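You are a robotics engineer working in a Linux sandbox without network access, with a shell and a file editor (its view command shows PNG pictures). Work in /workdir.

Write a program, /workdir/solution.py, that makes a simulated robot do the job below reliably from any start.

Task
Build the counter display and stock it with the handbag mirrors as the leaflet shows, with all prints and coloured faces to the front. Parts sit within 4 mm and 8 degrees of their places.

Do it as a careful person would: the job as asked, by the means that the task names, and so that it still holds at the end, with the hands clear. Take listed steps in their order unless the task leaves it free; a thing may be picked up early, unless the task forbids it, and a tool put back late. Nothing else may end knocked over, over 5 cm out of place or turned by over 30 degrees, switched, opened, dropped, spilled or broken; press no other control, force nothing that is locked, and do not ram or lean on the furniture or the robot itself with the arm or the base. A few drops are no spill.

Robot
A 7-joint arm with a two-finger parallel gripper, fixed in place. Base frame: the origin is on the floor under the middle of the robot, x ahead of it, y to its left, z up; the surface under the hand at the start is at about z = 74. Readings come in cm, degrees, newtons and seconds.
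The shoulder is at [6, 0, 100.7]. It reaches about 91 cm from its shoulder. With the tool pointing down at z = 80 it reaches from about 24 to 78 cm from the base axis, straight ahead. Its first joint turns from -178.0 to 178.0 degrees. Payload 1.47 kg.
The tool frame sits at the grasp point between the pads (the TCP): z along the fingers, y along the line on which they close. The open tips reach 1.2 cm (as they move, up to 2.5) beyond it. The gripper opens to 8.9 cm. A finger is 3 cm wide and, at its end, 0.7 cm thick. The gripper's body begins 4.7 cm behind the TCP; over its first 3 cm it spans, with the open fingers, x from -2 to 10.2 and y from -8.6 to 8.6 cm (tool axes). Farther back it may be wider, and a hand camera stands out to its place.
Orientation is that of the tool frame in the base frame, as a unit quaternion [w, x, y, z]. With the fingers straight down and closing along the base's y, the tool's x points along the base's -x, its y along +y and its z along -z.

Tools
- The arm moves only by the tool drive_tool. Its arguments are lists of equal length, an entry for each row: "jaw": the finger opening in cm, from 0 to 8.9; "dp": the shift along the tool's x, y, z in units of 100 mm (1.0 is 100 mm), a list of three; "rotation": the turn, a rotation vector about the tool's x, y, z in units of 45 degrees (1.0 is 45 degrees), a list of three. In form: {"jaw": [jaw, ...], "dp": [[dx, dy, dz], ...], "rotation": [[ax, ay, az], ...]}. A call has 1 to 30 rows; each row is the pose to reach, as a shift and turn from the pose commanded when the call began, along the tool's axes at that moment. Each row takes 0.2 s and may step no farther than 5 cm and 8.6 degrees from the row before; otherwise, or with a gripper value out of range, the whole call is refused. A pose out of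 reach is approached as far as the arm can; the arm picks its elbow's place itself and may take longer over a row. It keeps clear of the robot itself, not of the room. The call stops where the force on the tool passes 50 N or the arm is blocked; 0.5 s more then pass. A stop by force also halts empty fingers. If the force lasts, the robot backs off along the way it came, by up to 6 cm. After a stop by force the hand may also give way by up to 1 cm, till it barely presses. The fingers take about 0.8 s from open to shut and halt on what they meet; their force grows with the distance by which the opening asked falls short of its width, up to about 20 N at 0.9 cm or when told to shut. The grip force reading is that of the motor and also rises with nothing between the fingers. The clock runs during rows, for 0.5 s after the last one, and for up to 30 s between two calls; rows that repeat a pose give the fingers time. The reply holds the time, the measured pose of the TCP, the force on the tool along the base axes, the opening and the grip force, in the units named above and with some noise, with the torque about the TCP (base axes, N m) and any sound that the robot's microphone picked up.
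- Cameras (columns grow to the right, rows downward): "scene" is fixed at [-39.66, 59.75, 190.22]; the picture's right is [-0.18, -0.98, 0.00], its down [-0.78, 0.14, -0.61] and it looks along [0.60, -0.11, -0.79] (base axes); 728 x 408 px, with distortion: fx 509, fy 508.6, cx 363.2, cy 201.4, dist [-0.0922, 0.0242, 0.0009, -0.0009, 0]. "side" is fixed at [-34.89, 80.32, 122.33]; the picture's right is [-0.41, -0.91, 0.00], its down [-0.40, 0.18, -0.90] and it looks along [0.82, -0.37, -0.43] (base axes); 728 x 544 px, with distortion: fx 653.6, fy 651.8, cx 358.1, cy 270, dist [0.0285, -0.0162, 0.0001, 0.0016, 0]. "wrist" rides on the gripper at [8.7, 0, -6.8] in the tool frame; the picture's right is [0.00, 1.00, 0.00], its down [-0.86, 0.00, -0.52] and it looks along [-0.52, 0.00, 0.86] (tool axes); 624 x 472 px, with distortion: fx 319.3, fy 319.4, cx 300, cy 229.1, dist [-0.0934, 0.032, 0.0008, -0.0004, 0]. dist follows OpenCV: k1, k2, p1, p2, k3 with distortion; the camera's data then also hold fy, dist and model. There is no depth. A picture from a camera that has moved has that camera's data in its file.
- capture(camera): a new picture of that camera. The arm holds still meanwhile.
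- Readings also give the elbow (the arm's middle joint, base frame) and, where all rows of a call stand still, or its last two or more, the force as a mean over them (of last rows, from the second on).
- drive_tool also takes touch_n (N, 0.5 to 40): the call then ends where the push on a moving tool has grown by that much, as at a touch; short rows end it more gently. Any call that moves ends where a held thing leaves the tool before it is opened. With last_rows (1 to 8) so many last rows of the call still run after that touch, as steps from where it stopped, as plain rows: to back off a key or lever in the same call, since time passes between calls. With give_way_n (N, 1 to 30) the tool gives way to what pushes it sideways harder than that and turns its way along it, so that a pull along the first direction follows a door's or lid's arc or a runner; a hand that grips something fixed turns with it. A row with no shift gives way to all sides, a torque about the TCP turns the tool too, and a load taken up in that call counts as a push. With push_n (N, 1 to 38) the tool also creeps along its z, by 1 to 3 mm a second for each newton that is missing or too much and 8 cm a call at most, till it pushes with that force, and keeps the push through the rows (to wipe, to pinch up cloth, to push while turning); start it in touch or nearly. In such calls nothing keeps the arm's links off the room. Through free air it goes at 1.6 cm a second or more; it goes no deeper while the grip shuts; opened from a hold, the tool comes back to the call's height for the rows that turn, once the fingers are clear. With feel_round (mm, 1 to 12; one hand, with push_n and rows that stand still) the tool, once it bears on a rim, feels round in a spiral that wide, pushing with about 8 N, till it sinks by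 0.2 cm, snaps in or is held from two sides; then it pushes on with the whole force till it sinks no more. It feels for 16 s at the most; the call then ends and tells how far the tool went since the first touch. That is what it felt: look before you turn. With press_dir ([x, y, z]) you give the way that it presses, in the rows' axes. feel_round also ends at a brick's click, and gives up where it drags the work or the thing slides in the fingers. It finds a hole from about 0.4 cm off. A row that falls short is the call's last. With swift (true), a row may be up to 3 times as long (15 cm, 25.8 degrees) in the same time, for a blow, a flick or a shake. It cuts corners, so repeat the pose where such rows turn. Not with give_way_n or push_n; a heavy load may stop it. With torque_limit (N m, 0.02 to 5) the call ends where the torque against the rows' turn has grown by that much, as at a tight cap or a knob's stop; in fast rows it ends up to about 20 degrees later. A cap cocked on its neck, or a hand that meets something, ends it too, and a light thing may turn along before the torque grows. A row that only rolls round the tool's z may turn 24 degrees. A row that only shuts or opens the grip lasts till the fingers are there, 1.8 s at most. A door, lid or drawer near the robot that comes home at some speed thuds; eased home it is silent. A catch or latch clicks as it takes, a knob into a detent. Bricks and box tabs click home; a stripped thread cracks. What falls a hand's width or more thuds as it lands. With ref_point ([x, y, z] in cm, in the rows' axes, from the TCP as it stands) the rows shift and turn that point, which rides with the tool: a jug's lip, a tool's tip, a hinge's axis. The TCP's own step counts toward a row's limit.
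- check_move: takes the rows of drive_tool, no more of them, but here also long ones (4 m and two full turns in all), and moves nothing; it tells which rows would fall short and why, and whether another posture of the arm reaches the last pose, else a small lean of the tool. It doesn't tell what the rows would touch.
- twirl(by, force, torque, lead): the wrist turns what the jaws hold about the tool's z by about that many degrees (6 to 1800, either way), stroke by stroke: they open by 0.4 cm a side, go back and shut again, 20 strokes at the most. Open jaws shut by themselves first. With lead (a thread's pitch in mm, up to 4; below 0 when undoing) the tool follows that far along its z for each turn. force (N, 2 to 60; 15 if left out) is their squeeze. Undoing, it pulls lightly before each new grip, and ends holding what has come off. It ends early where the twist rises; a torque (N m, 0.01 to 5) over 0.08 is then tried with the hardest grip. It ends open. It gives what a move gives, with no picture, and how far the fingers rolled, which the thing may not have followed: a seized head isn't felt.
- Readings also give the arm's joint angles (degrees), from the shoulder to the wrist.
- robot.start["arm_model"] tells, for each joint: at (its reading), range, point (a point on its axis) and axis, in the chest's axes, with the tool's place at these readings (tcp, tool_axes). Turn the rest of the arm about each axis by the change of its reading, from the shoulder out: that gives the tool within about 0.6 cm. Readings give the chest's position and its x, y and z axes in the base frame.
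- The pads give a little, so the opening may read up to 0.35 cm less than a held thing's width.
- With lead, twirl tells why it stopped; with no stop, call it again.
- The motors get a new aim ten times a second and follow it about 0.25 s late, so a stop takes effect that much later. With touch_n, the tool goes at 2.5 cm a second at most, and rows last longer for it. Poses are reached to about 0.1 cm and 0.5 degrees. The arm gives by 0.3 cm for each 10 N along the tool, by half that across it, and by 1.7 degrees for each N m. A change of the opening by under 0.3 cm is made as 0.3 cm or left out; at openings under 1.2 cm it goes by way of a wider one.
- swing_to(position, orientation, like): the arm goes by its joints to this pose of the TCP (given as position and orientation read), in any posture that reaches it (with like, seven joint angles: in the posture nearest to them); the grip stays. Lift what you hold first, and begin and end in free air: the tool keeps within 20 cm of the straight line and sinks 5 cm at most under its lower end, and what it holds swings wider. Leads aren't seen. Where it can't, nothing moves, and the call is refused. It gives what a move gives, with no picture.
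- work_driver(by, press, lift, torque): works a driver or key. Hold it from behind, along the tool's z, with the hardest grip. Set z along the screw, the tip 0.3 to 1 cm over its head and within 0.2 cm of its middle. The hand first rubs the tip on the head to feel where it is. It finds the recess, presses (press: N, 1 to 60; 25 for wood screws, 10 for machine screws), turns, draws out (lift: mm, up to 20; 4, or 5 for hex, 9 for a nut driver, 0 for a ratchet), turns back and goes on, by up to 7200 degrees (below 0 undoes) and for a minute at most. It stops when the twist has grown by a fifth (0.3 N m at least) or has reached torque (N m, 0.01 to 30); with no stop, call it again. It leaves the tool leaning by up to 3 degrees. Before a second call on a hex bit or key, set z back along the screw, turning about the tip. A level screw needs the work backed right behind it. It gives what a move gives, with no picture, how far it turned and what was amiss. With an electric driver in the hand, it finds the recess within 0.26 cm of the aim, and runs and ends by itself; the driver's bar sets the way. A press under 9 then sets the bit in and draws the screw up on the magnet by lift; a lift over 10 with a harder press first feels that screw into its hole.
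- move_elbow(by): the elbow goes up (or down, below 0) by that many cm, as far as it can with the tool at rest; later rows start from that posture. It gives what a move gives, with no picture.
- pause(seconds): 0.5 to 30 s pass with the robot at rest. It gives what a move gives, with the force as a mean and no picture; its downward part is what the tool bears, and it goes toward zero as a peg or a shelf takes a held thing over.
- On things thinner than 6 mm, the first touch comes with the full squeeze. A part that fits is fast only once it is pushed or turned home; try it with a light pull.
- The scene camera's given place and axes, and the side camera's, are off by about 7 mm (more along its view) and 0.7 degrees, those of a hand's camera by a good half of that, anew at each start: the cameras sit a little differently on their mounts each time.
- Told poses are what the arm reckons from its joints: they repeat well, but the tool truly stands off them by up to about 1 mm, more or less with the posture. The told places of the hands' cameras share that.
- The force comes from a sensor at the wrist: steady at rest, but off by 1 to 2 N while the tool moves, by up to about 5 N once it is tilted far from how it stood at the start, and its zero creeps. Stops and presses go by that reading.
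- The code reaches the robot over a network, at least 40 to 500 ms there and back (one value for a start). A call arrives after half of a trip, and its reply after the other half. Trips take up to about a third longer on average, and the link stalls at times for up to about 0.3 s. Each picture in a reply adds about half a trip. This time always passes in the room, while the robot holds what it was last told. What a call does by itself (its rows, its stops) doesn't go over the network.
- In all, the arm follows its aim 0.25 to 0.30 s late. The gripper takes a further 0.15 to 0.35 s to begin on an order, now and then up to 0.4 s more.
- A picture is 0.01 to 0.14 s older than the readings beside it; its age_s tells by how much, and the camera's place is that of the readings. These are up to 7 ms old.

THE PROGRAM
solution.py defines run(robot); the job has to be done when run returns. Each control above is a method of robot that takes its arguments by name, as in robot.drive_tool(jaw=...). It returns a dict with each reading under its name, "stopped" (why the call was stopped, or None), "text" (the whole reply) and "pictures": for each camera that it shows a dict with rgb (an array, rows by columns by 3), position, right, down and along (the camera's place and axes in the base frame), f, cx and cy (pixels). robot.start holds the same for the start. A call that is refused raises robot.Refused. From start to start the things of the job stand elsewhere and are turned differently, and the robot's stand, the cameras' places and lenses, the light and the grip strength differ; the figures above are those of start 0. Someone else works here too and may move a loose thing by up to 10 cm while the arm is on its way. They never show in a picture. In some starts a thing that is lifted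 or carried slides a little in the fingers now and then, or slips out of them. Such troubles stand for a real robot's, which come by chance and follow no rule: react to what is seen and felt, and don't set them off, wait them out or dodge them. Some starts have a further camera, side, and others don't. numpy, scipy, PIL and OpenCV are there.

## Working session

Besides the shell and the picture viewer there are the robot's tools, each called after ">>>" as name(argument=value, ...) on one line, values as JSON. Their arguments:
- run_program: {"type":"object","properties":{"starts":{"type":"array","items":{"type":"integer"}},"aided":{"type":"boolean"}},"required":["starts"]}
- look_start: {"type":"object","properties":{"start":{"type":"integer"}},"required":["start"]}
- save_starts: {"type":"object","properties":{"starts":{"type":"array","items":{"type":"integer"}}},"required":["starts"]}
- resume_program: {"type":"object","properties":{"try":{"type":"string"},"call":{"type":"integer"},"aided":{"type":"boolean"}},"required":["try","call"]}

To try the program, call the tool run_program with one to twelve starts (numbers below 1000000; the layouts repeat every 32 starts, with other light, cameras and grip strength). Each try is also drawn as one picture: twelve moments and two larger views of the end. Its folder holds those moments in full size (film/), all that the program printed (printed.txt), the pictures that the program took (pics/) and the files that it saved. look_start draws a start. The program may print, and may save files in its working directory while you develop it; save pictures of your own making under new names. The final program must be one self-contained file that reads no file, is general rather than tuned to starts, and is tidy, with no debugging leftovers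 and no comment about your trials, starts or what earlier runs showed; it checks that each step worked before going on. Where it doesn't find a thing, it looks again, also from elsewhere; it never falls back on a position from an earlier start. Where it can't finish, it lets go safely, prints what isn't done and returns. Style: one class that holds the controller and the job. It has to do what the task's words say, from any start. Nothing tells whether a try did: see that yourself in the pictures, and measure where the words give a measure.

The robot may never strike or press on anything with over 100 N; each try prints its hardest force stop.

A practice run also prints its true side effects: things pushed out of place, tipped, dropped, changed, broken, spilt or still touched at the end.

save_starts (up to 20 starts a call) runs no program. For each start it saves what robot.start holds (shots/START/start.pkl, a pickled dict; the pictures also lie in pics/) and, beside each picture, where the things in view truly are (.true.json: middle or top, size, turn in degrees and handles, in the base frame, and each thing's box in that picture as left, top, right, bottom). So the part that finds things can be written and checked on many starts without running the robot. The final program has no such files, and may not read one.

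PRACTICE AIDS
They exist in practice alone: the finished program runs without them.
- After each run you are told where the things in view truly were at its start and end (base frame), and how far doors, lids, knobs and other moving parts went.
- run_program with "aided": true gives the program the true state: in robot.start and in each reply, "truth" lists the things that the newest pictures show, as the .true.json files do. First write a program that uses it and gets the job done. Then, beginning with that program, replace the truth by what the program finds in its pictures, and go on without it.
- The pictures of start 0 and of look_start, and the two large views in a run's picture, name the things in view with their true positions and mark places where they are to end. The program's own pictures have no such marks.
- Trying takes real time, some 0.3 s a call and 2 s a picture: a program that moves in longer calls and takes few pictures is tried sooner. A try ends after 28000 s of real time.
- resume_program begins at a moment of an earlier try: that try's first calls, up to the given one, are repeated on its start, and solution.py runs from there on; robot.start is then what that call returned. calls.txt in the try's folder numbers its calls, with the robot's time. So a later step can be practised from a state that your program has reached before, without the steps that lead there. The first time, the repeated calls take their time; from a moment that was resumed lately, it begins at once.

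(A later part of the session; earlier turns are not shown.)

```bash
cd /workdir && sed -n 800,1181p dev/core.py
```

```text
        """Colours, taken against the counter, of those of the points that the view shows."""
        pixels, shown = self.project(view, points)
        shown &= ~hidden(points, self.camera(view)[:3, 3], self.blockers(view, but))
        columns, rows = np.round(pixels[shown]).astype(int).T
        return log_colour(view.linear[rows, columns]) - self.counter

    def read_counter(self, views, centre, reach):
        """Take the commonest near-grey colour on the counter round the centre as the reference for all colours."""
        points = np.c_[centre + self.random.uniform(-reach, reach, (4000, 2)), np.full(4000, self.table)]
        colours = np.vstack([self.colours_at(view, points) for view in views]) + self.counter
        near = (np.abs(colours[:, 1:]) < 0.4).all(1)
        for _ in range(5):
            self.counter = np.median(colours[near], 0)
            near = (np.abs(colours - self.counter) < (0.35, 0.08, 0.08)).all(1)

    def cues(self, thing, rest):
        """For each colour of the thing, as it lies in the given way: points that have it and points that do not."""
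        if thing.kind in ("leaflet", "plan"):
            return [("white", *thing.model.probes)]
        cues = []
        for colour, parts in LOOKS[thing.kind].items():
            boxes = rest @ thing.model.boxes[parts]
            low, high = corners(boxes).min((0, 1)), corners(boxes).max((0, 1))
            points = self.random.uniform(low - (2.5, 2.5, 0), high + (2.5, 2.5, 0), (20000, 3))
            layers = 1 if high[2] - low[2] < 3 or colour == "white" else 4
            points[:, 2] = high[2] - 0.15 - self.random.integers(layers, size=len(points)) * (high[2] - low[2]) / 5
            riders = [rest @ inv(self.pose(thing)) @ self.pose(t) @ t.model.boxes for t in self.family(thing)[1:]]
            if riders:
                points = points[~hidden(points, np.array([0, 0, 500.0]), np.concatenate(riders))]
            beside = within(points, grown(boxes, 2.0)) & ~within(points, grown(boxes, 0.7))
            cues.append((colour, points[within(points, boxes)][:90], points[beside][:90]))
        return cues

    def colour_map(self, views, colour, grid, heights):
        """For each height over the counter, how much of the colour the views show above the grid's points."""
        sums = {z: np.zeros((2, *grid.shape[:2]), np.float32) for z in heights}
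        coarse, index = grid[::4, ::4], np.dstack(np.indices(grid.shape[:2], np.float32)[::-1] / 4)
        for view in views:
            match = likeness(log_colour(view.linear) - self.counter, colour)
            image = np.dstack([match, np.ones(match.shape)]).astype(np.float32)
            for outline in self.project(view, corners(view.tool @ grown(hand_boxes(view.gap)[:10], 0.2)))[0]:
                cv2.fillConvexPoly(image, cv2.convexHull(outline.astype(np.int32)), (0, 0))
            for z, total in sums.items():
                pixels = self.project(view, np.dstack([coarse, np.full(coarse.shape[:2], self.table + z)]))[0]
                pixels = cv2.remap(pixels.astype(np.float32), index, None, cv2.INTER_LINEAR, borderMode=cv2.BORDER_REPLICATE)
                total += np.moveaxis(cv2.remap(image, pixels, None, cv2.INTER_LINEAR), 2, 0)
        return {z: match / (seen + 0.1) for z, (match, seen) in sums.items()}

    def propose(self, thing, views, rest, centre, radius, taken):
        """Poses near the centre, outside the taken boxes, at which the pictures have the thing's colours in its shape."""
        cues = self.cues(thing, rest)
        points = np.vstack([group for cue in cues for group in cue[1:]])
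        margin, size = int(2 * np.linalg.norm(points[:, :2], axis=1).max()) + 2, int(4 * radius)
        span = (np.arange(size + 2 * margin) - margin) / 2 - radius
        grid = np.stack(np.meshgrid(span + centre[0], span + centre[1], indexing="ij"), -1)
        probes = []
        for colour, inside, beside in cues:
            maps = self.colour_map(views, colour, grid, {*inside[:, 2], *beside[:, 2]})
            probes += [(maps[p[2]], sign / len(group) / len(cues)) for sign, group in ((1, inside), (-1, beside)) for p in group]
        best, best_yaw = np.zeros((2, size, size), np.float32)
        for yaw in range(0, 360, 5):
            score = np.zeros((size, size), np.float32)
            cells = np.round(2 * apply(turn("z", yaw), points)[:, :2]).astype(int) + margin
            for (i, j), (layer, weight) in zip(cells, probes):
                score += weight * layer[i:i + size, j:j + size]
            best_yaw[score > best] = yaw
            best = np.maximum(best, score)
        spots, found = grid[margin:-margin, margin:-margin], []
        best[np.abs(np.linalg.norm(spots - self.shoulder[:2], axis=2) - 60) > 42] = 0
        extent = np.maximum(np.abs(cues[0][1][:, :2]).max(0) * 0.6, 2.0)
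        while len(found) < 8 and best.max() > max(0.1, 0.6 * found[0][0] if found else 0):
            peak = np.unravel_index(best.argmax(), best.shape)
            place = frame(*spots[peak], self.table, best_yaw[peak])
            if gap_between(place @ rest @ thing.model.boxes, taken) > 0:
                found.append((best[peak], place @ rest))
            best[(np.abs((spots - spots[peak]) @ place[:2, :2]) < extent).all(2)] = 0
        return found

    def locate(self, thing, views, centre=(35, 8), radius=78):
        """Look for a thing that stands on the counter, away from all that is known; whether it was found."""
        group, options = self.family(thing), []
        others = grown(self.obstacles(group + self.of_kind("sign rack") * (thing.kind == "header"))[:-1], -0.5)
        spread = (1.5 if thing.kind == "step" else 0.6, 0.6, 0.3 if thing.kind == "header" else 0.1, 0.3, 0.3, 2)
        for score, pose in self.propose(thing, views, np.eye(4), centre, radius, others):
            for spin in (0, 180) if thing.kind in ("base", "parts rack", "sign rack") else (0,):
                thing.rel = pose @ turn("z", spin)
                fit = self.fit(group, views, spread)
                options.append((fit.share * min(1, fit.count / 60), score, fit.pose))
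        share, score, thing.rel = max(options, key=lambda o: o[0] + 0.5 * o[1], default=(0, 0, NOWHERE))
        self.report = sorted([(round(o[0], 2), round(float(o[1]), 2)) for o in options])[::-1][:4]
        if share < 0.4:
            thing.rel = NOWHERE
        return share >= 0.4

    def calibrate(self, overview):
        """Measure the base, the counter's height and the hand camera's place from pictures all round the base."""
        middle = apply(self.pose(self.base), [0, 0, DECK])
        views = [self.look_at(middle, heading(middle - self.shoulder) + swing, pitch, 26)
                 for swing, pitch in ((-110, 60), (-170, 55), (100, 80), (30, 55))]
        views = [view for view in views if view is not None] + overview
        self.base.rel = self.fit([self.base], views, (0.4, 0.4, 0.3, 0.1, 0.1, 1), calibrate=True).pose
        fit = max((self.fit([self.base], views, (0.05, 0.05, 0.05, 0.1, 0.1, 0.2), start=self.base.rel @ turn("z", spin))
                   for spin in (0, 180)), key=lambda f: f.share)
        self.base.rel = fit.pose
        fit = self.fit([self.base], views, (0.1, 0.1, 0.2, 0.1, 0.1, 0.3), calibrate=True)
        if fit.share < 0.6:
            raise Trouble("the base cannot be measured")
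        self.base.rel, self.table = fit.pose, fit.pose[2, 3]

    def read_front(self, part, views):
        """Turn the part's model the way it faces and give a mirror its colour; whether the views show that."""
        for spin in (0, 180):
            pose = self.pose(part) @ turn("z", spin)
            facing = [v for v in views if unit(self.camera(v)[:3, 3] - pose[:3, 3]) @ pose[:3, 1] < -0.2]
            colours = np.vstack([self.colours_at(v, apply(pose, FRONTS[part.kind]), [part]) for v in facing] + [np.zeros((0, 3))])
            if len(colours) < 12:
                continue
            tint = colours[:, 1:].mean(0)
            kinds = (*MIRRORS, "mirror") if part.kind in MIRRORS else (part.kind, "blank")
            kind = min(kinds, key=lambda k: np.linalg.norm((tint - TINTS[k]) * (2, 1)))
            if kind == "mirror":
                continue
            if kind == "blank":
                spin += 180
            else:
                part.kind, part.model = kind, MODELS[kind]
            part.rel = part.rel @ turn("z", spin)
            return True
        return False

    def read_fronts(self, parts):
        """Look at the parts from either side till it is clear which way each of them faces."""
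        target = np.mean([apply(self.pose(part), [0, 0, 2.5]) for part in parts], 0)
        normal = self.pose(parts[0])[:3, 1]
        azimuth = heading(normal * np.sign(normal @ (target - self.shoulder)))
        views = []
        for spin, pitch in ((0, 55), (180, 55), (30, 45), (150, 65)):
            view = self.look_at(target, azimuth + spin, pitch, 26)
            if view is not None:
                self.refresh(self.root(parts[0]), view)
                views.append(view)
                parts = [part for part in parts if not self.read_front(part, views)]
            if not parts:
                return
        raise Trouble(f"the front of a {parts[0].kind} is not to be seen")

    def survey(self):
        """Find everything that the job needs, and the cards that stand in the way."""
        self.glide(frame(z=10) @ self.aim)
        views = self.overview(range(-55, 96, 30))
        self.read_counter(views, np.array([55, 5]), 25)
        for kind in ("base", "leaflet", "plan", "parts rack", "mirror rack", "sign rack", "step", "step", "step", "header"):
            thing = self.add(kind, NOWHERE)
            for part, rel in CONTENTS.get(kind, ()):
                self.add(part, rel, thing)
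            if not self.locate(thing, views):
                raise Trouble(f"no {kind}")
            if kind == "base":
                self.base = thing
                thing.rel = self.fit([thing], views, (0.5, 0.5, 0.05, 0.1, 0.1, 1), calibrate=True).pose
                self.read_counter(views, thing.rel[:2, 3] + 4 * unit(thing.rel[:2, 3]), 20)
        self.calibrate(views)
        for thing in self.things:
            if thing.on is None and thing is not self.base:
                thing.rel = self.fit(self.family(thing), views, (0.3, 0.3, 0.1, 0.2, 0.2, 0.7)).pose
        header, rack = self.of_kind("header")[0], self.of_kind("sign rack")[0]
        if apart(self.pose(header), self.pose(rack) @ HEADER_SLOT)[0] < 1.2:
            header.on, header.rel = rack, HEADER_SLOT
        for parts in (self.of_kind("ticket"), [header], self.of_kind(*MIRRORS)):
            self.read_fronts(parts)

    # ------------------------------------------------------------ keeping track

    def refresh(self, thing, view):
        """Update the place of a thing that stands on the counter, with all that it carries."""
        group = self.family(thing)
        fit = self.fit(group, [view], (0.25, 0.25, 0.06, 0.15, 0.15, 1.0))
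        if fit.share < 0.35:
            raise Trouble(f"the {thing.kind} is not where it was", thing)
        thing.rel = fit.pose

    def relocate(self, thing):
        """Look for a thing that is no longer where it was: first close by, then all over the counter."""
        centre = self.pose(thing)[:3, 3]
        azimuth = heading(centre - self.shoulder)
        views = self.overview((azimuth - 15, azimuth + 15))
        if not self.locate(thing, views, centre[:2], 14):
            raise Trouble(f"the {thing.kind} is not to be found")
        if thing.kind == "header":
            self.read_fronts([thing])

    def refine(self, thing, view):
        """Update the place of a part within the play of its seat; the share of its edges that are found."""
        fit = self.fit(self.family(thing), [view], (0.08, 0.08, 0.03, 0.4, 0.4, 0.6))
        if fit.share > 0.45:
            self.put(thing, fit.pose, thing.on)
        return fit.share

    def check_hold(self, part, view):
        """Measure how the part lies in the fingers."""
        fit = self.fit([part], [view], (0.02, 0.08, 0.015, 0.4, 0.2, 0.5), self.grip.pinch, self.hold)
        slid = self.fit([part], [view], (0.5, 0.1, 0.5, 0.7, 6, 1.0), self.grip.pinch, self.hold)
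        d = untwist(inv(self.grip.pinch) @ slid.pose @ inv(self.hold) @ self.grip.pinch)
        ray = unit((self.grip.pinch - MOUNT)[:3, 3])
        self.note(f"across {np.cross(ray, d[:3])[1]:.2f} along {ray @ d[:3]:.2f} turn {d[4] / DEG:.1f} gain {slid.share - fit.share:.2f}")
        if slid.share > fit.share + 0.15 and abs(np.cross(ray, d[:3])[1]) > 0.15:
            fit = slid
        part.rel = fit.pose

    # ------------------------------------------------------------ planning a grasp

    def seat_pose(self, seat):
        """Where the part is to stand, from the present places of the things that carry it."""
        poses = [self.pose(host.part) @ rel for host, rel in seat.hosts]
        if len(poses) == 1:
            return poses[0]
        left, right = (p[:3, 3] for p in poses)
        return frame(*(left + right) / 2, heading(right - left))

    def station_cost(self, tool, part, grip, opening, obstacles):
        """How hard it is to stand at this pose, to come and go along the fingers, and to lift the part."""
        back = tool @ frame(z=-STANDOFF)
        lifted = frame(z=DEPTH[part.kind] + 1.5) @ tool
        room = min(self.clearance(between(tool, back, [0, 0.3, 0.6, 1]), obstacles, opening, []),
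                   self.clearance([lifted], obstacles, grip.width, []))
        joints = self.posture(tool) if room > 0.02 else None
        if joints is None or any(self.inverse(pose, joints) is None for pose in (back, lifted)):
            return np.inf
        if self.link_clearance([joints], obstacles) < 0.5:
            return np.inf
        return 0.5 * self.strain(joints) + 0.25 / (room + 0.05) + 2 * max(0, 0.5 - room)

    def stances(self, part):
        """Poses in which a part can be gripped, with the extra opening and cost; a header may be tipped."""
        pose = self.pose(part)
        yield pose, 0.0, 0.0
        if part.kind == "header" and part.on is None and pose[2, 2] > 0.9:
            for tip in (-26, -18, -10, 10, 18, 26):
                foot = frame(y=-0.6 * np.sign(tip))
                yield pose @ foot @ turn("x", tip) @ inv(foot), 0.17 * abs(tip), 1 + 0.05 * abs(tip)

    def choose(self, parts, targets):
        """The best part, grip and target among those that the arm can carry out; or None."""
        options = []
        for part in parts:
            for (pose, extra, cost), grip in product(self.stances(part), GRIPS[part.kind]):
                pick = pose @ grip.tool
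                for target in targets if pick[2, 2] < -0.6 else ():
                    down = -(target[2, :3] @ grip.tool[:3, 2])
                    if down > 0.6:
                        options.append(SimpleNamespace(
                            part=part, stance=inv(self.pose(part)) @ pose, grip=grip, pick=pick, target=target,
                            opening=grip.opening + extra, cost=cost + grip.cost + 5 * (2 - down + pick[2, 2])))
        best, known = None, {}
        for option in sorted(options, key=lambda o: o.cost):
            if best and option.cost + 0.15 > best.cost:
                break
            part, grip = option.part, option.grip
            if min(gap_between(grip.tool @ hand_boxes(gap), part.model.solid) for gap in (grip.width + 0.3, grip.opening)) < 0.05:
                continue
            entry = apply(option.target, [[0, 0, DEPTH[part.kind] + 0.3]])
            eye = (option.target @ grip.tool @ MOUNT)[:3, 3]
            option.cost += 1.0 * (part.kind == "post" and hidden(entry, eye, self.obstacles([part]))[0])
            for tool, opening in ((option.pick, option.opening), (option.target @ grip.tool, grip.opening)):
                key = (tool.round(1) + 0.0).tobytes(), opening
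                if option.cost < np.inf and key not in known:
                    known[key] = self.station_cost(tool, part, grip, opening, self.obstacles([part]))
                option.cost += known.get(key, 0)
            if option.cost < (best.cost if best else np.inf):
                best = option
        return best

    # ------------------------------------------------------------ taking and placing

    def plan_for(self, seat):
        parts = [t for t in self.things if t.kind == seat.kind and not t.placed]
        targets = [self.seat_pose(seat) @ turn("z", a) for a in SYMMETRY.get(seat.kind, [0])]
        plan = self.choose(parts, targets)
        if plan is None:
            raise Trouble(f"no way to take a {seat.kind}")
        plan.spin = inv(self.seat_pose(seat)) @ plan.target
        return plan

    def pick(self, plan):
        """Take the part as planned and lift it out."""
        part, grip = plan.part, plan.grip

        def aim():
            view = self.snap()
            self.refresh(self.root(part), view)
            if part.on is not None and self.refine(part, view) < 0.35:
                raise Trouble(f"the {part.kind} is not in its place")
            return self.pose(part) @ plan.stance @ grip.tool

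        self.set_jaw(plan.opening)
        self.travel(plan.pick @ frame(z=-STANDOFF))
        goal = aim()
        self.glide(goal @ frame(z=-STANDOFF + 2))
        if not self.glide(goal, 0.5, touch_n=6):
            self.glide(goal @ frame(z=-STANDOFF))
            raise Trouble(f"the fingers met something beside the {part.kind}")
        self.glide(aim(), 1.0)
        self.set_jaw(0)
        if abs(self.gap - grip.width) > 0.4:
            self.let_go(plan.opening)
            raise Trouble(f"the fingers missed the {part.kind}")
        offset = untwist(inv(self.tool @ grip.pinch) @ self.pose(part) @ plan.stance @ grip.tool @ grip.pinch)
        part.on, part.rel = self.hand, grip.pinch @ twist(offset * [1, 0, 1, 0, 1, 0]) @ inv(grip.tool @ grip.pinch)
        self.grip, self.hold = grip, part.rel
        if not self.glide(frame(z=DEPTH[part.kind] + 1.5) @ self.aim, 0.6):
            raise Trouble(f"the {part.kind} did not come up ({self.stopped})")
        self.check_hold(part, self.snap())

    def let_go(self, opening):
        self.set_jaw(opening)
        self.glide(self.aim @ frame(z=-STANDOFF), 1.5)

    def insert(self, part, seat, spin):
        """Carry the part over its seat and lower it till it stands."""
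        depth = DEPTH[part.kind]

        def above(height):
            return self.seat_pose(seat) @ frame(z=height) @ spin @ inv(part.rel)

        def look():
            view = self.snap()
            self.refresh(self.base, view)
            for host, _ in seat.hosts:
                if host.part is not self.base:
                    self.refine(host.part, view)
            self.check_hold(part, view)

        self.travel(above(depth + 5))
        look()
        self.glide(above(depth + 3.5))
        self.glide(above(depth + 0.7), 1.0)
        for offset in SEARCH:
            look()
            if apart(self.tool, above(depth + 0.7))[1] > 0.45:
                self.glide(above(depth + 0.7), 1.0)
            across = self.tool[:3, 1]
            miss = (self.seat_pose(seat) - self.pose(part))[:3, 3] + offset[0] * np.cross([0, 0, 1], across) + offset[1] * across
            home = frame(*miss + (self.tool - self.aim)[:3, 3]) @ self.aim
            self.glide(frame(z=depth + 0.4) @ home, 1.0)
            self.glide(frame(z=-0.5) @ home, 0.1, touch_n=5)
            short = (inv(self.seat_pose(seat)) @ self.pose(part))[2, 3]
            if short < 0.45:
                return
            self.glide(above(depth + 0.7), 0.5)
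        raise Trouble(f"the {part.kind} does not go in")

    def install(self, seat):
        plan = self.plan_for(seat)
        part = plan.part
        self.pick(plan)
        self.insert(part, seat, plan.spin)
        self.put(part, self.seat_pose(seat), seat.hosts[0][0].part if len(seat.hosts) == 1 else self.base)
        self.let_go(plan.grip.opening)
        view = self.snap()
        self.refresh(self.base, view)
        self.refine(part, view)
        seat.part, part.placed = part, True

    def list_seats(self):
        """The leaflet's steps in their order: each part's name and kind, and where it stands on what."""
        seats = []

        def add(name, kind, *hosts):
            seats.append(SimpleNamespace(name=name, kind=kind, hosts=hosts, part=None))
            return seats[-1]

        base, hands = SimpleNamespace(part=self.base), (("left", -1), ("right", 1))
        sides = [add(f"{name} side", "side", (base, frame(11.2 * s, 0, DECK + 0.1))) for name, s in hands]
        steps = {level: add(f"{level} step", "step", *[(side, frame(0, y, z)) for side in sides])
                 for level, (y, z) in zip(("bottom", "middle", "top"), LEDGES)}
        posts = [add(f"{name} post", "post", (base, frame(8.5 * s, 8, DECK - DEPTH["post"]))) for name, s in hands]
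        add("price ticket", "ticket", (base, frame(0, -8.2, DECK - DEPTH["ticket"])))
        add("header sign", "header", *[(post, frame(z=16.3)) for post in posts])
        for level, colours in ROWS.items():
            for colour, x in zip(colours, (-6.7, 0, 6.7)):
                add(f"{colour} mirror of the {level} row", colour, (steps[level], frame(x, 0, 0.6)))
        return seats
```

```bash
cd /workdir && cat dev/hooks.py && cat dev/build.sh && cat dev/exp6.py && cat dev/exp7.py && cat dev/t_drop.py && cat dev/dr.py && cat dev/vs.py && cat dev/mock.py
```

```text
# ======== development hooks
import pickle, time, os
np.set_printoptions(precision=3, suppress=True, linewidth=170)
def p6(T):
    d = untwist(T); return np.round(np.r_[d[:3], d[3:] / DEG], 2).tolist()
MID = {'side': 3.85, 'step': 0.9, 'post': 9.65, 'ticket': 1.6, 'header': 2.75}
class Dev(DisplayBuilder):
    nv = 0
    def take_reply(self, r):
        self.last = r
        extra = [l for l in r['text'].split('\n') if l.split(':')[0] not in r or 'sound' in l.split(':')[0] or 'heard' in l]
        if extra or r['stopped']: print('   reply t', r['t'], (r['stopped'] or '')[:70], extra)
        return super().take_reply(r)
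    def glide(self, goal, pace=3.0, **o):
        r = super().glide(goal, pace, **o)
        if 'touch_n' in o and getattr(self, 'verbose', 1): print('     glide', pace, o, 'err', p6(frame(*(self.tool[:3,3]-goal[:3,3])) @ twist(np.r_[0,0,0,untwist(self.tool @ inv(goal))[3:]])), 'F', self.force)
        return r
    def choose(self, parts, targets):
        t0 = time.time(); p = super().choose(parts, targets)
        if p: print(f" plan {p.part.kind} cost {p.cost:.2f} grip {p6(p.grip.tool @ p.grip.pinch)[:3]} look {np.round(p.grip.tool[:3,0],2)} z {np.round(p.grip.tool[:3,2],2)} open {p.opening} {time.time()-t0:.1f}s")
        return p
    def set_jaw(self, o):
        super().set_jaw(o)
        if o == 0: print('     shut', self.gap, self.last['grip_force'], self.force)
    def insert(self, part, seat, spin):
        super().insert(part, seat, spin); print('     seated', p6(inv(self.seat_pose(seat) @ spin) @ self.pose(part)))
    def snap(self, camera='wrist'):
        rep = self.robot.capture(camera=camera)
        v = self.view_from(rep['pictures'][camera], camera == 'wrist'); self.hand.rel = v.tool; v.n = self.nv; self.nv += 1
        T = rep.get('truth'); T = v.truth = T if T is None or isinstance(T, list) else T['things']
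        if T and self.riders(self.hand):
            p = self.riders(self.hand)[0]; c = apply(self.pose(p), [0, 0, MID.get(p.kind, 3.0)])
            t = min(T, key=lambda t: np.linalg.norm(c - t['centre']))
            print(f"     TRUTH v{v.n} {t['name']} off(tool axes) {np.round((t['centre'] - c) @ self.tool[:3, :3], 2)} dz {t['centre'][2] - c[2]:.2f} tilt {t['tilt']} vs {np.arccos(min(1, self.pose(p)[2, 2])) / DEG:.0f} yaw {(t['yaw'] - heading(self.pose(p)[:, 0]) + 90) % 180 - 90:.0f} gap {self.gap}")
        os.makedirs('v', exist_ok=True)
        ix = lambda t: None if t is None else -1 if t is self.hand else [i for i, u in enumerate(self.things) if u is t][0]
        pickle.dump(dict(view={k: x for k, x in vars(v).items() if k not in ('linear', 'maps')}, mount=self.mount_error, table=self.table, t=self.last['t'],
                         things=[(t.kind, t.rel, ix(t.on), t.placed) for t in self.things]), open(f'v/{v.n:03d}.pkl', 'wb'))
        return v
    def fit(self, group, views, spread, axes=None, start=None, calibrate=False):
        t0 = time.time(); th = group[0]
        before = start if start is not None else th.rel if th.on is self.hand else self.pose(th)
        r = super().fit(group, views, spread, axes, start, calibrate)
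        ax = before if axes is None else axes
        if getattr(self, 'quiet', 0): return r
        print(f"   fit {th.kind}{'*' if th.on is self.hand else ''}+{len(group)-1} v{[getattr(v,'n',-1) for v in views]} share {r.share:.2f} n {r.count} d {p6(inv(ax) @ r.pose @ inv(before) @ ax)} sd {np.round(np.sqrt(np.diag(r.doubt))/[1,1,1,DEG,DEG,DEG],2).tolist()} {time.time()-t0:.1f}s")
        return r
    def note(self, *a): print('     note', *a)
    def stats(self, part, spin, c):
        print('     stats', part.kind, spin, len(c), np.round(c.mean(0), 2), np.round(c.std(0), 2), [round(float(likeness(c, n).mean()), 2) for n in MIRRORS])
    def locate(self, thing, views, *a, **k):
        self.quiet = 1; t0 = time.time(); r = super().locate(thing, views, *a, **k); self.quiet = 0
        print('  locate', thing.kind, r, p6(thing.rel), self.report, f'{time.time()-t0:.1f}s'); return r
    def from_truth(self):
        import sys; sys.path.insert(0, '/workdir/tmp')
        T = self.robot.start['truth']
        T = T if isinstance(T, list) else T['things']
        g = lambda n: [t for t in T if t['name'] == n]
        P = lambda t, z=None: frame(t['centre'][0], t['centre'][1], t['foot_top_z'][0] if z is None else z, t['yaw'])
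        self.base = self.add('base', P(g('display base')[0]))
        for t in g('slotted step'): self.add('step', P(t))
        s = sorted(g('stepped side'), key=lambda t: t['centre'][1])[0]
        r = self.add('parts rack', P(s, 74) @ frame(-7))
        for x in (7, 2): self.add('side', frame(x, 0, 2.6), r)
        for x, y in ((-3.5, -1), (-6.7, 3.8)): self.add('post', frame(x, y, .6), r)
        r = self.add('sign rack', P(g('price ticket')[0], 74) @ frame(0, 2.5)); self.add('ticket', frame(0, -2.5, .9), r)
        self.add('header', P(g('header sign')[0]))
        M = g('handbag mirror'); c = np.mean([t['centre'] for t in M], 0)
        r = self.add('mirror rack', frame(c[0], c[1], 74, M[0]['yaw']) @ frame(3.75))
        for k, y in (('yellow', -4.2), ('blue', 0), ('pink', 4.2)):
            for x in (7.5, 0, -7.5): self.add(k, frame(x, y, .6), r)

import builtins as _b, sys as _s
_log = open('log.txt', 'w')
def print(*a):
    _b.print(*a, file=_log, flush=True)
    if str(a[0]).startswith('!'): _b.print(*a)
#!/bin/bash
cd /workdir
if [ -n "$1" ]; then cat dev/core.py dev/hooks.py dev/$1.py > solution.py; else cp dev/core.py solution.py; fi
python3 -m py_compile solution.py && wc -l solution.py; date
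def run(robot):
    b = Dev(robot)
    try:
        b.survey()
        print('mount', p6(b.mount_error), 'table', round(b.table, 2))
        for seat in b.list_seats():
            for k in range(3):
                print('==', seat.name, b.last['t'])
                try:
                    b.install(seat); break
                except Trouble as e:
                    print('! trouble', seat.name, e, b.last['t'])
                    if b.riders(b.hand) or not e.lost:
                        print('! at', p6(b.tool)[:3], 'gap', b.gap); b.snap(); b.snap('scene'); b.robot.pause(seconds=2)
                        b.set_jaw(8); b.things = [t for t in b.things if t.on is not b.hand]; a = heading(b.tool[:3, 3] - b.shoulder); b.glide(frame(z=5) @ b.aim); b.overview((a - 15, a + 15), 40); return
                    b.glide(frame(z=5) @ b.aim); b.relocate(e.lost)
        print('! done')
    except Trouble as e: print('! trouble', e)
def run(robot):
    b = Dev(robot); rng = np.random.default_rng(int(abs(b.joints[0]) * 1e4)); drops = []
    b.survey()
    for kind in ('yellow', 'side', 'ticket', 'pink', 'post', 'step', 'blue', 'header', 'side', 'post', 'step', 'pink', 'yellow', 'blue'):
        try:
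            parts = b.of_kind(kind); part = parts[rng.integers(len(parts))]
            plan = b.choose([part], [b.pose(part)])
            if plan is None: continue
            b.pick(plan)
            way = unit((np.array([55, 5, 0]) - b.tool[:3, 3]) * [1, 1, 0])
            h = rng.uniform(5, 11); d = rng.uniform(0, 5)
            up = frame(z=h) @ b.aim
            if b.inverse(up, b.joints) is None: up = frame(*way * 5) @ up
            b.glide(up)
            end = frame(*way * d + [0, 0, 3]) @ b.aim
            b.jaw = min(8.9, plan.grip.width + 1.0)
            b.follow(between(b.aim, end, np.linspace(0, 1, 6)[1:]))
            P = b.pose(part); b.things = [t for t in b.things if t is not part]
            b.robot.pause(seconds=2); b.set_jaw(8.9)
            target = np.r_[apply(P, part.model.boxes[:, :3, 3].mean(0))[:2], b.table + 1]
            a = heading(target - b.shoulder)
            V = [b.look_at(target, a + s, p, 32) for s, p in ((180, 85), (-100, 62), (100, 62), (20, 60))]
            drops.append((kind, P, [v.n for v in V if v is not None])); pickle.dump(drops, open('drops.pkl', 'wb'))
        except Trouble as e:
            print('! trouble', kind, e)
            if b.riders(b.hand): b.things = [t for t in b.things if t.on is not b.hand]
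            b.glide(frame(z=8) @ b.aim)
    print('!', len(drops))
from dr import *
import time
SAT = 25
class B(DisplayBuilder):
    def ridge(self, m, gx, gy, xx, xy, yy):
        return m > 0.55 * cv2.dilate(m, np.ones((3, 3)))

    def new_edges(self, view):
        """Edge maps without the edges that the hand and the known things account for."""
        known = np.zeros(view.rgb.shape[:2], np.uint8)
        for thing in self.things:
            pose = self.pose(thing)
            boxes = np.concatenate([pose @ grown(thing.model.boxes, -0.015), self.blockers(view, [thing])])
            seen = self.outline(view, moved(pose, thing.model.edges), boxes)
            along = seen.normals @ [[0, 5], [-5, 0]]
            cv2.polylines(known, np.stack([seen.pixels - along, seen.pixels + along], 1).round().astype(np.int32), False, 1, 4)
        cards = [self.pose(t) @ t.model.boxes for t in self.of_kind('leaflet', 'plan')]
        for outline in self.project(view, corners(np.concatenate([view.tool @ grown(hand_boxes(view.gap)[:10], 0.1)])))[0]:
            cv2.fillConvexPoly(known, cv2.convexHull(outline.astype(np.int32)), 1)
        for card in self.of_kind('leaflet', 'plan'):
            pixels, shown = self.project(view, apply(self.pose(card) @ card.model.boxes[0], np.mgrid[-1:1:30j, -1:0, -1:1:30j].reshape(3, -1).T), -60)
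            if shown.sum() > 2: cv2.fillConvexPoly(known, cv2.convexHull(pixels[shown].astype(np.int32)), 1)
        image = cv2.GaussianBlur(view.rgb.astype(np.float32), (0, 0), 0.9)
        gx, gy = (cv2.Sobel(image, cv2.CV_32F, *d, scale=1 / 8) for d in ((1, 0), (0, 1)))
        xx, xy, yy = (gx * gx).sum(2), (gx * gy).sum(2), (gy * gy).sum(2)
        angle, strength = np.arctan2(2 * xy, xx - yy), (xx + yy) / (xx + yy + SAT) * (1 - known) * self.ridge(xx + yy, gx, gy, xx, xy, yy)
        maps = np.empty((3, 8, *angle.shape), np.float16)
        for k in range(8):
            layer = (strength * np.clip(np.cos(angle - k * np.pi / 4), 0, 1) ** 3).astype(np.float32)
            for level, blur in enumerate((3, 2, 1)):
                wide = cv2.dilate(layer, cv2.getStructuringElement(cv2.MORPH_ELLIPSE, (2 * blur - 1,) * 2)) if blur > 1 else layer
                maps[level, k] = cv2.GaussianBlur(wide, (0, 0), 0.8 * blur) - 0.7 * cv2.blur(wide, (41, 41))
        view.known = known
        for card in self.of_kind('leaflet', 'plan'):
            pass
        return maps

    def evidence(self, views, maps, level, edges, turns, places):
        total = np.zeros(len(turns))
        for k in range(0, len(turns), 3000):
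            points = edges[:, :3] @ turns[k:k + 3000].transpose(0, 2, 1) + places[k:k + 3000, None]
            tangents = edges[:, 3:6] @ turns[k:k + 3000].transpose(0, 2, 1)
            for view, layers in zip(views, maps):
                camera = self.camera(view)
                normals = unit(np.cross(tangents, points - camera[:3, 3]))
                pixels, shown = self.project(view, points + edges[:, 6:] * normals)
                normals = normals @ camera[:3, :2]
                layer = np.round(np.arctan2(normals[..., 1], normals[..., 0]) / (np.pi / 8)).astype(int) % 8
                spots = (pixels * shown[..., None] + 0.5).astype(int)
                found = (layers[level, layer, spots[..., 1], spots[..., 0]] * shown).astype(np.float32)
                total[k:k + 3000] += found.mean(1) - 0.7 * np.abs((found * np.exp(0.25j * np.pi * np.arange(8))[layer]).mean(1))
        return total / len(views)

    def tumble_search(self, part, views, centre, radius, n=150000):
        rng = self.random
        maps = [self.new_edges(v) for v in views]
        hull = corners(part.model.solid).reshape(-1, 3)
        middle = (hull.min(0) + hull.max(0)) / 2
        size = np.linalg.norm(hull - middle, axis=1).max()
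        edges = part.model.edges.copy(); edges[:, :3] -= middle
        known = np.concatenate([self.pose(t) @ t.model.boxes for t in self.things])
        turns = Rotation.create_group('O')[rng.integers(24, size=n)]
        turns = Rotation.from_rotvec(rng.normal(size=(n, 3)) * rng.choice([0, 0.15, 0.5], (n, 1))) * turns
        turns = (Rotation.from_rotvec(rng.uniform(0, 2 * np.pi, (n, 1)) * [0, 0, 1]) * turns).as_matrix()
        places = np.c_[centre[:2] + rng.normal(0, radius / 2, (n, 2)), np.zeros(n)]
        probe = places + rng.normal(0, size / 3, (n, 3)); floor = np.full(n, self.table)
        for h in np.arange(0.2, 12, 0.4):
            near = known[np.linalg.norm(known[:, :2, 3] - centre[:2], axis=1) < radius + 20]
        tops = corners(known)[..., 2].max(1)
        for bx, top in zip(known, tops):
            probe[:, 2] = bx[2, 3]
            hit = within(probe, bx[None]) & (rng.random(n) < (0.85 if top < self.table + 3 else 0.3))
            floor[hit] = np.maximum(floor[hit], top)
        places[:, 2] = floor - ((hull - middle) @ turns[:, 2].T).min(0)
        for level, count, keep, scatter in ((0, 30, 3000, 0.5), (0, 50, 1500, 0.4), (0, 50, 800, 0.35), (0, 60, 300, 0.25), (1, 80, 150, 0.15), (1, 100, 100, 0.1), (1, 100, 60, 0.06), (2, 150, 40, 0)):
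            score = self.evidence(views, maps, level, edges[rng.permutation(len(edges))[:count]], turns, places)
            order = np.argsort(-score)
            keys = np.c_[places / 1.2, turns[:, :, 1:].reshape(-1, 6) / 0.5].round()[order]
            order = order[np.sort(np.unique(keys, axis=0, return_index=True)[1])][:keep]
            turns, places, score = turns[order], places[order], score[order]
            if scatter:
                more = 12000 // keep
                noise = rng.normal(0, scatter, (keep * more, 6))[:len(turns) * more]
                turns = np.r_[turns, np.repeat(turns, more, 0) @ Rotation.from_rotvec(noise[:, 3:] / np.maximum(2, np.sqrt(size ** 2 - (hull - middle).max(0) ** 2))).as_matrix()]
                places = np.r_[places, np.repeat(places, more, 0) + noise[:, :3]]
        out = []
        for R, p, s in zip(turns, places, score):
            P = np.eye(4); P[:3] = np.c_[R, p - R @ middle]; out.append((s, P))
        return out, middle

NAMES = {'side': 'stepped side', 'step': 'slotted step', 'post': 'sign post', 'ticket': 'price ticket', 'header': 'header sign'}
def case(r, k, extra=()):
    kind, P, ids = drops(r)[k]; b = B(R); V = [load(r, n, b)[1] for n in ids]
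    for kk, PP in extra: b.add(kk, PP)
    return b, V, kind, P
if __name__ == '__main__':
    ims = []
    import os
    BEST = pickle.load(open('best.pkl', 'rb')) if os.path.exists('best.pkl') else {}
    for r in sys.argv[1].split(','):
        extra = []
        for k in range(min(len(drops(r)), int(sys.argv[2]))):
            b, V, kind, P = case(r, k, extra); t0 = time.time()
            part = NS(kind=kind, model=MODELS[kind], rel=P, on=None, placed=False)
            found, middle = b.tumble_search(part, V, apply(P, part.model.boxes[:, :3, 3].mean(0)), 12); t1 = time.time()
            b.things.append(part); res = []
            for s, Q in found[:8]:
                part.rel = Q; f = b.fit([part], V, (0.1, 0.1, 0.1, 1, 1, 1), axes=Q @ frame(*middle)); res.append((f.share, s, f.pose, f.count))
            sh, s, part.rel, cnt = max(res, key=lambda x: x[0] + x[1])
            c = apply(part.rel, middle); T = [t for t in V[-1].truth if t['name'] == NAMES.get(kind, 'handbag mirror')]
            t = min(T, key=lambda t: np.linalg.norm(t['centre'] - c)) if T else dict(centre=c * 0, tilt=-1)
            print(r, k, kind, f'share {sh:.2f} n {cnt} score {s:.3f} top {found[0][0]:.3f} last {found[-1][0]:.3f} off {np.linalg.norm(t["centre"] - c):.2f} tilt {t["tilt"]} vs {np.arccos(part.rel[2, 2]) / DEG:.0f} {t1 - t0:.1f}s', flush=True)
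            best = BEST.get((r, k))
            if best is None or sh > best[0]: BEST[r, k] = best = (sh, part.rel)
            if best[0] > 0.5: extra.append((kind, best[1]))
            v = V[1]; px = b.project(v, c[None])[0][0].astype(int); x0, y0 = np.clip(px - 100, 0, [424, 272])
            im = np.ascontiguousarray(draw(b, v, 1.5, [part], (x0, y0, x0 + 200, y0 + 200))); cv2.putText(im, f'{r} {k} {kind} {sh:.2f}', (5, 18), 0, .55, (255, 0, 0), 2); ims.append(im)
    sheet(ims, 6); pickle.dump(BEST, open('best.pkl', 'wb'))
from vs import *
def drops(r): return pickle.load(open(rundir(r)+'/drops.pkl','rb'))
if __name__=='__main__':
    ims=[]
    for r in sys.argv[1].split(','):
        for k,(kind,P,ids) in enumerate(drops(r)):
            b,v=load(r,ids[int(sys.argv[2])%len(ids)]); im=np.ascontiguousarray(v.rgb[60:400,110:490]); im=cv2.resize(im,None,fx=.8,fy=.8,interpolation=cv2.INTER_AREA)
            cv2.putText(im,f'{r} {k} {kind}',(5,18),0,.55,(255,0,0),2); ims.append(im)
    sheet(ims,6)
"""contact sheet of a run's saved views: vs.py RUN "[ids]" [cols] [scale] [overlay]"""
import sys, glob, pickle, numpy as np, cv2
sys.path.insert(0,'/workdir/dev'); sys.path.insert(0,'/workdir/tmp')
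import core as C
from core import *
from types import SimpleNamespace as NS
class R:
    start=pickle.load(open('/workdir/shots/16/start.pkl','rb'))
def rundir(r):
    r=str(r).split('_'); return sorted(glob.glob(f'/workdir/runs/{int(r[0]):03d}_start'+(r[1] if len(r)>1 else '*')))[0]
def load(r,n,b=None):
    d=pickle.load(open(f'{rundir(r)}/v/{n:03d}.pkl','rb'))
    b=b or DisplayBuilder(R); v=NS(**d['view']); v.maps=None
    v.linear=cv2.GaussianBlur((v.rgb.astype(np.float32)/255)**2.2,(0,0),0.65)
    b.mount_error=d['mount']; b.table=d['table']; b.hand.rel=v.tool; b.things=[]; b.gap=v.gap
    for k,rel,on,pl in d['things']: b.add(k,rel).placed=pl
    for t,(k,rel,on,pl) in zip(b.things,d['things']): t.on=None if on is None else b.hand if on==-1 else b.things[on]
    return b,v
def draw(b,v,sc=1,things=None,crop=None):
    im=v.rgb; x0=y0=0
    if crop is not None: x0,y0,x1,y1=crop; im=im[y0:y1,x0:x1]
    im=cv2.resize(im,None,fx=sc,fy=sc,interpolation=cv2.INTER_CUBIC if sc>1 else cv2.INTER_AREA)
    for t in (b.things if things is None else things):
        P=b.pose(t); s=b.outline(v,moved(P,t.model.edges),np.concatenate([P@grown(t.model.boxes,-.015),b.blockers(v,[t])]))
        for p in s.pixels: cv2.circle(im,tuple((((p-[x0,y0]+.5)*sc-.5)*16).astype(int).tolist()),12 if sc>1.5 else 6,(0,255,0),-1,cv2.LINE_AA,4)
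    return im
def sheet(ims,cols,path='/workdir/tmp/a.png'):
    h=max(i.shape[0] for i in ims); w=max(i.shape[1] for i in ims)
    S=np.zeros((h*((len(ims)+cols-1)//cols),w*cols,3),np.uint8)
    for k,i in enumerate(ims): S[k//cols*h:k//cols*h+i.shape[0],k%cols*w:k%cols*w+i.shape[1]]=i
    cv2.imwrite(path,S[...,::-1])
if __name__=='__main__':
    a=sys.argv; ids=list(eval(a[2])); cols=int(a[3]) if len(a)>3 else 3; sc=float(a[4]) if len(a)>4 else 1; ov=int(a[5]) if len(a)>5 else 0
    crop=eval(a[6]) if len(a)>6 else None
    ims=[]
    for n in ids:
        b,v=load(a[1],n); im=draw(b,v,sc,None if ov else [],crop); im=np.ascontiguousarray(im)
        cv2.putText(im,str(n),(5,18),0,.6,(255,0,0),2); ims.append(im)
    sheet(ims,cols)
def ortho(b,v,P,x0,x1,y0,y1,res=60,grid=True):
    """plane z=0 of P"""
    X,Y=np.meshgrid(np.arange(x0,x1,1/res),np.arange(y1,y0,-1/res))
    px,ok=b.project(v,apply(P,np.stack([X,Y,0*X],-1)))
    im=cv2.remap(v.rgb,px.astype(np.float32),None,cv2.INTER_CUBIC); im[~ok]=0
    im=(255*(im/255.)**.7).astype(np.uint8)
    if grid:
        for x in np.arange(np.ceil(x0*2)/2,x1,.5):
            for y in np.arange(np.ceil(y0*2)/2,y1,.5): cv2.circle(im,(int(round((x-x0)*res)),int(round((y1-y)*res))),2 if x%1==0 and y%1==0 else 1,(0,255,0) if x*y else (255,0,0),-1)
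    return im
"""kinematic stand-in for the robot: moves exactly, pictures are the start's"""
import pickle, sys, numpy as np
sys.path.insert(0,'/workdir/tmp'); sys.path.insert(0,'/workdir/dev')
import core as C
from core import *
from tab import truth
class Mock:
    class Refused(Exception): pass
    def __init__(s,n):
        s.start=pickle.load(open(f'/workdir/shots/{n}/start.pkl','rb')); s.start['truth']=truth(n)
        s.k=C.DisplayBuilder(s); s.q=s.k.joints.copy(); s.T=s.k.forward(s.q)[0]; s.gap=8.9; s.t=0; s.width=0
    def reply(s):
        x,y,z,w=Rotation.from_matrix(s.T[:3,:3]).as_quat()
        return {'t':round(s.t,1),'text':'t: 0','stopped':None,'position':s.T[:3,3].tolist(),'orientation':[w,x,y,z],'joint angles':(s.q/DEG).tolist(),'finger_gap':s.gap,'ft_force':[0,0,0],'moment':[0,0,0],'grip_force':0}
    def drive_tool(s,jaw,dp,rotation,**k):
        assert len(jaw)<=30; O=s.T
        for d,r in zip(dp,rotation):
            T=O@twist(np.r_[np.array(d)*10,np.array(r)*45*DEG]); a,b=apart(s.T,T); assert a<5 and b<8.6,(a,b); s.T=T; s.t+=.2
        q=s.k.inverse(s.T,s.q)
        if q is None: print('   MOCK: unreachable',s.T[:3,3])
        else: s.q=q
        s.gap=max(jaw[-1],s.width if jaw[-1]==0 else 0); s.t+=.7; return s.reply()
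    def swing_to(s,position,orientation,like):
        w,x,y,z=orientation; s.T=twist(np.r_[position,Rotation.from_quat([x,y,z,w]).as_rotvec()]); q=np.array(like)*DEG; s.t+=1+np.abs(q-s.q).max()/.5; s.q=q; return s.reply()
    def capture(s,camera):
        p=dict(s.start['pictures'][camera])
        if camera=='wrist':
            c=s.T@MOUNT; p.update(position=c[:3,3],right=c[:3,0],down=c[:3,1],along=c[:3,2])
        return {'pictures':{camera:p}}
```

```bash
cd /workdir && cat dev/t_sl.py && cat dev/t_plan.py && cat dev/mv.py && cat dev/lg.py && ls runs | tail -50 && du -sh runs && df -h . | tail -1
```

```text
from vs import *
import re
MID = {'side': 3.85, 'step': 0.9, 'post': 9.65, 'ticket': 1.6, 'header': 2.75}
BITE = {'side': 1.5, 'step': .65, 'post': 1.6, 'ticket': .75, 'header': 1.3}
rows=[]
for r in sys.argv[1].split(','):
    hold=None
    for f in sorted(glob.glob(rundir(r)+'/v/*.pkl')):
        n=int(f[-7:-4]); b,v=load(r,n); H=b.riders(b.hand)
        if not H or v.gap<.2 or not v.on_hand: hold=None; continue
        p=H[0]
        if hold is None: hold=p.rel; k=0; w=v.gap
        k+=1
        if k>3: continue
        pinch=frame(z=finger_reach(w)-BITE.get(p.kind,.95))
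        fit=b.fit([p],[v],(0.02, 0.08, 0.015, 0.4, 0.2, 0.5),pinch,hold)
        lean=heading([-b.tool[2,2],-b.tool[2,0]])/2
        axes=pinch@turn('y',lean); tw=4 if p.kind in MIRRORS else .5
        sl=b.fit([p],[v],(0.03+.5*abs(np.sin(lean*DEG)),0.08,0.45,0.3*tw+.3,1.0,tw),axes,axes@frame(z=.6)@inv(axes)@hold)
        d=untwist(inv(axes)@sl.pose@inv(hold)@axes)
        def off(P):
            c=apply(b.tool@P,[0,0,MID.get(p.kind,3.0)]); t=min(v.truth,key=lambda t:np.linalg.norm(c-t['centre']))
            return (t['centre']-c)@b.tool[:3,:3], (t['yaw']-heading((b.tool@P)[:,0])+90)%180-90
        o0,y0=off(fit.pose); o1,y1=off(sl.pose)
        if np.abs(o0).max()>2.5: continue
        rows.append((p.kind,sl.share-fit.share,d[2],o0[2]))
        if abs(o0[2])>.25 or (sl.share-fit.share>.1 and abs(d[2])>.15) or abs(d[2])>.25:
            print(r,n,p.kind,f'share {fit.share:.2f} {sl.share:.2f} lean {lean:.0f} d',np.r_[d[:3],d[3:]/DEG].round(2),'off',o0.round(2),round(y0),'->',o1.round(2),round(y1))
print(len(rows))
"""planner on true layouts: cost per seat"""
from tr import *
import time
for s in eval(sys.argv[1]):
    b,_=builder(s); from_truth(b,s); o=f'{s:2d} '
    # cards from the scene truth are unknown: none
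    t0=time.time()
    for seat in b.list_seats():
        try:
            p=b.plan_for(seat); part=p.part
            tilt=lambda T: np.degrees(np.arccos(-T[2,2]))
            o+=f'{seat.kind[:2]}{p.cost:.1f}'+(f'[{(p.grip.tool@p.grip.pinch)[1,3]:.1f}]' if seat.kind=='side' else '')+(f'({tilt(p.pick):.0f},{tilt(p.target@p.grip.tool):.0f})' if max(tilt(p.pick),tilt(p.target@p.grip.tool))>25 else '')+('B' if p.grip.cost>=2 and seat.kind in MIRRORS else '')+' '
        except Trouble:
            part=[t for t in b.things if t.kind==seat.kind and not t.placed][0]; o+=f'{seat.kind[:2]}XXX '
        b.put(part,b.seat_pose(seat),b.base); part.placed=True; seat.part=part
    print(o,f'{time.time()-t0:.0f}s',flush=True)
"""mv.py "[(run,view),...]" cols scale overlay"""
from vs import *
a=sys.argv; ims=[]
for r,n in eval(a[1]):
    b,v=load(r,n); im=np.ascontiguousarray(draw(b,v,float(a[3]),None if int(a[4]) else []))
    cv2.putText(im,f'{r}:{n}',(5,18),0,.6,(255,0,0),2); ims.append(im)
sheet(ims,int(a[2]))
"""per seat: tries, truth offsets"""
import sys,re,glob,numpy as np
for f in sorted(glob.glob(f'/workdir/runs/{int(sys.argv[1]):03d}_start{sys.argv[2] if len(sys.argv)>2 else "*"}/log.txt')):
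    o=f.split('/')[-2]+': '; big=[]
    for blk in open(f).read().split('\n== ')[1:]:
        name=blk.split('\n')[0]; n=blk.count("glide 0.1 {")
        o+=''.join(w[0] for w in name.split()[:2] if w[0].isalpha())+str(n)+' '
        T=[np.array(m.split(),float) for m in re.findall(r'off\(tool axes\) \[(.*?)\]',blk)]
        if len(T)>1 and np.ptp(T,axis=0).max()>0.22: big.append((name,np.round(T,1).tolist()[:5]))
    print(o)
    for b in big: print('    ',*b)
006_start16
007_start16
008_start16
009_start16
010_start16
011_start16
012_start16
013_start16
014_start1
014_start11
014_start18
014_start23
014_start25
014_start27
014_start29
014_start3
014_start6
014_start9
015_start0
015_start2
015_start4
015_start5
015_start7
015_start8
016_start32
016_start33
016_start34
016_start35
016_start36
016_start37
016_start38
016_start39
017_start32
017_start33
017_start36
017_start40
017_start41
017_start42
017_start50
017_start51
017_start56
017_start58
017_start60
017_start61
018_start10
018_start12
018_start13
018_start14
018_start15
018_start17
3.8G	runs
/dev/vda        252G  5.4G   76G   7% /
```

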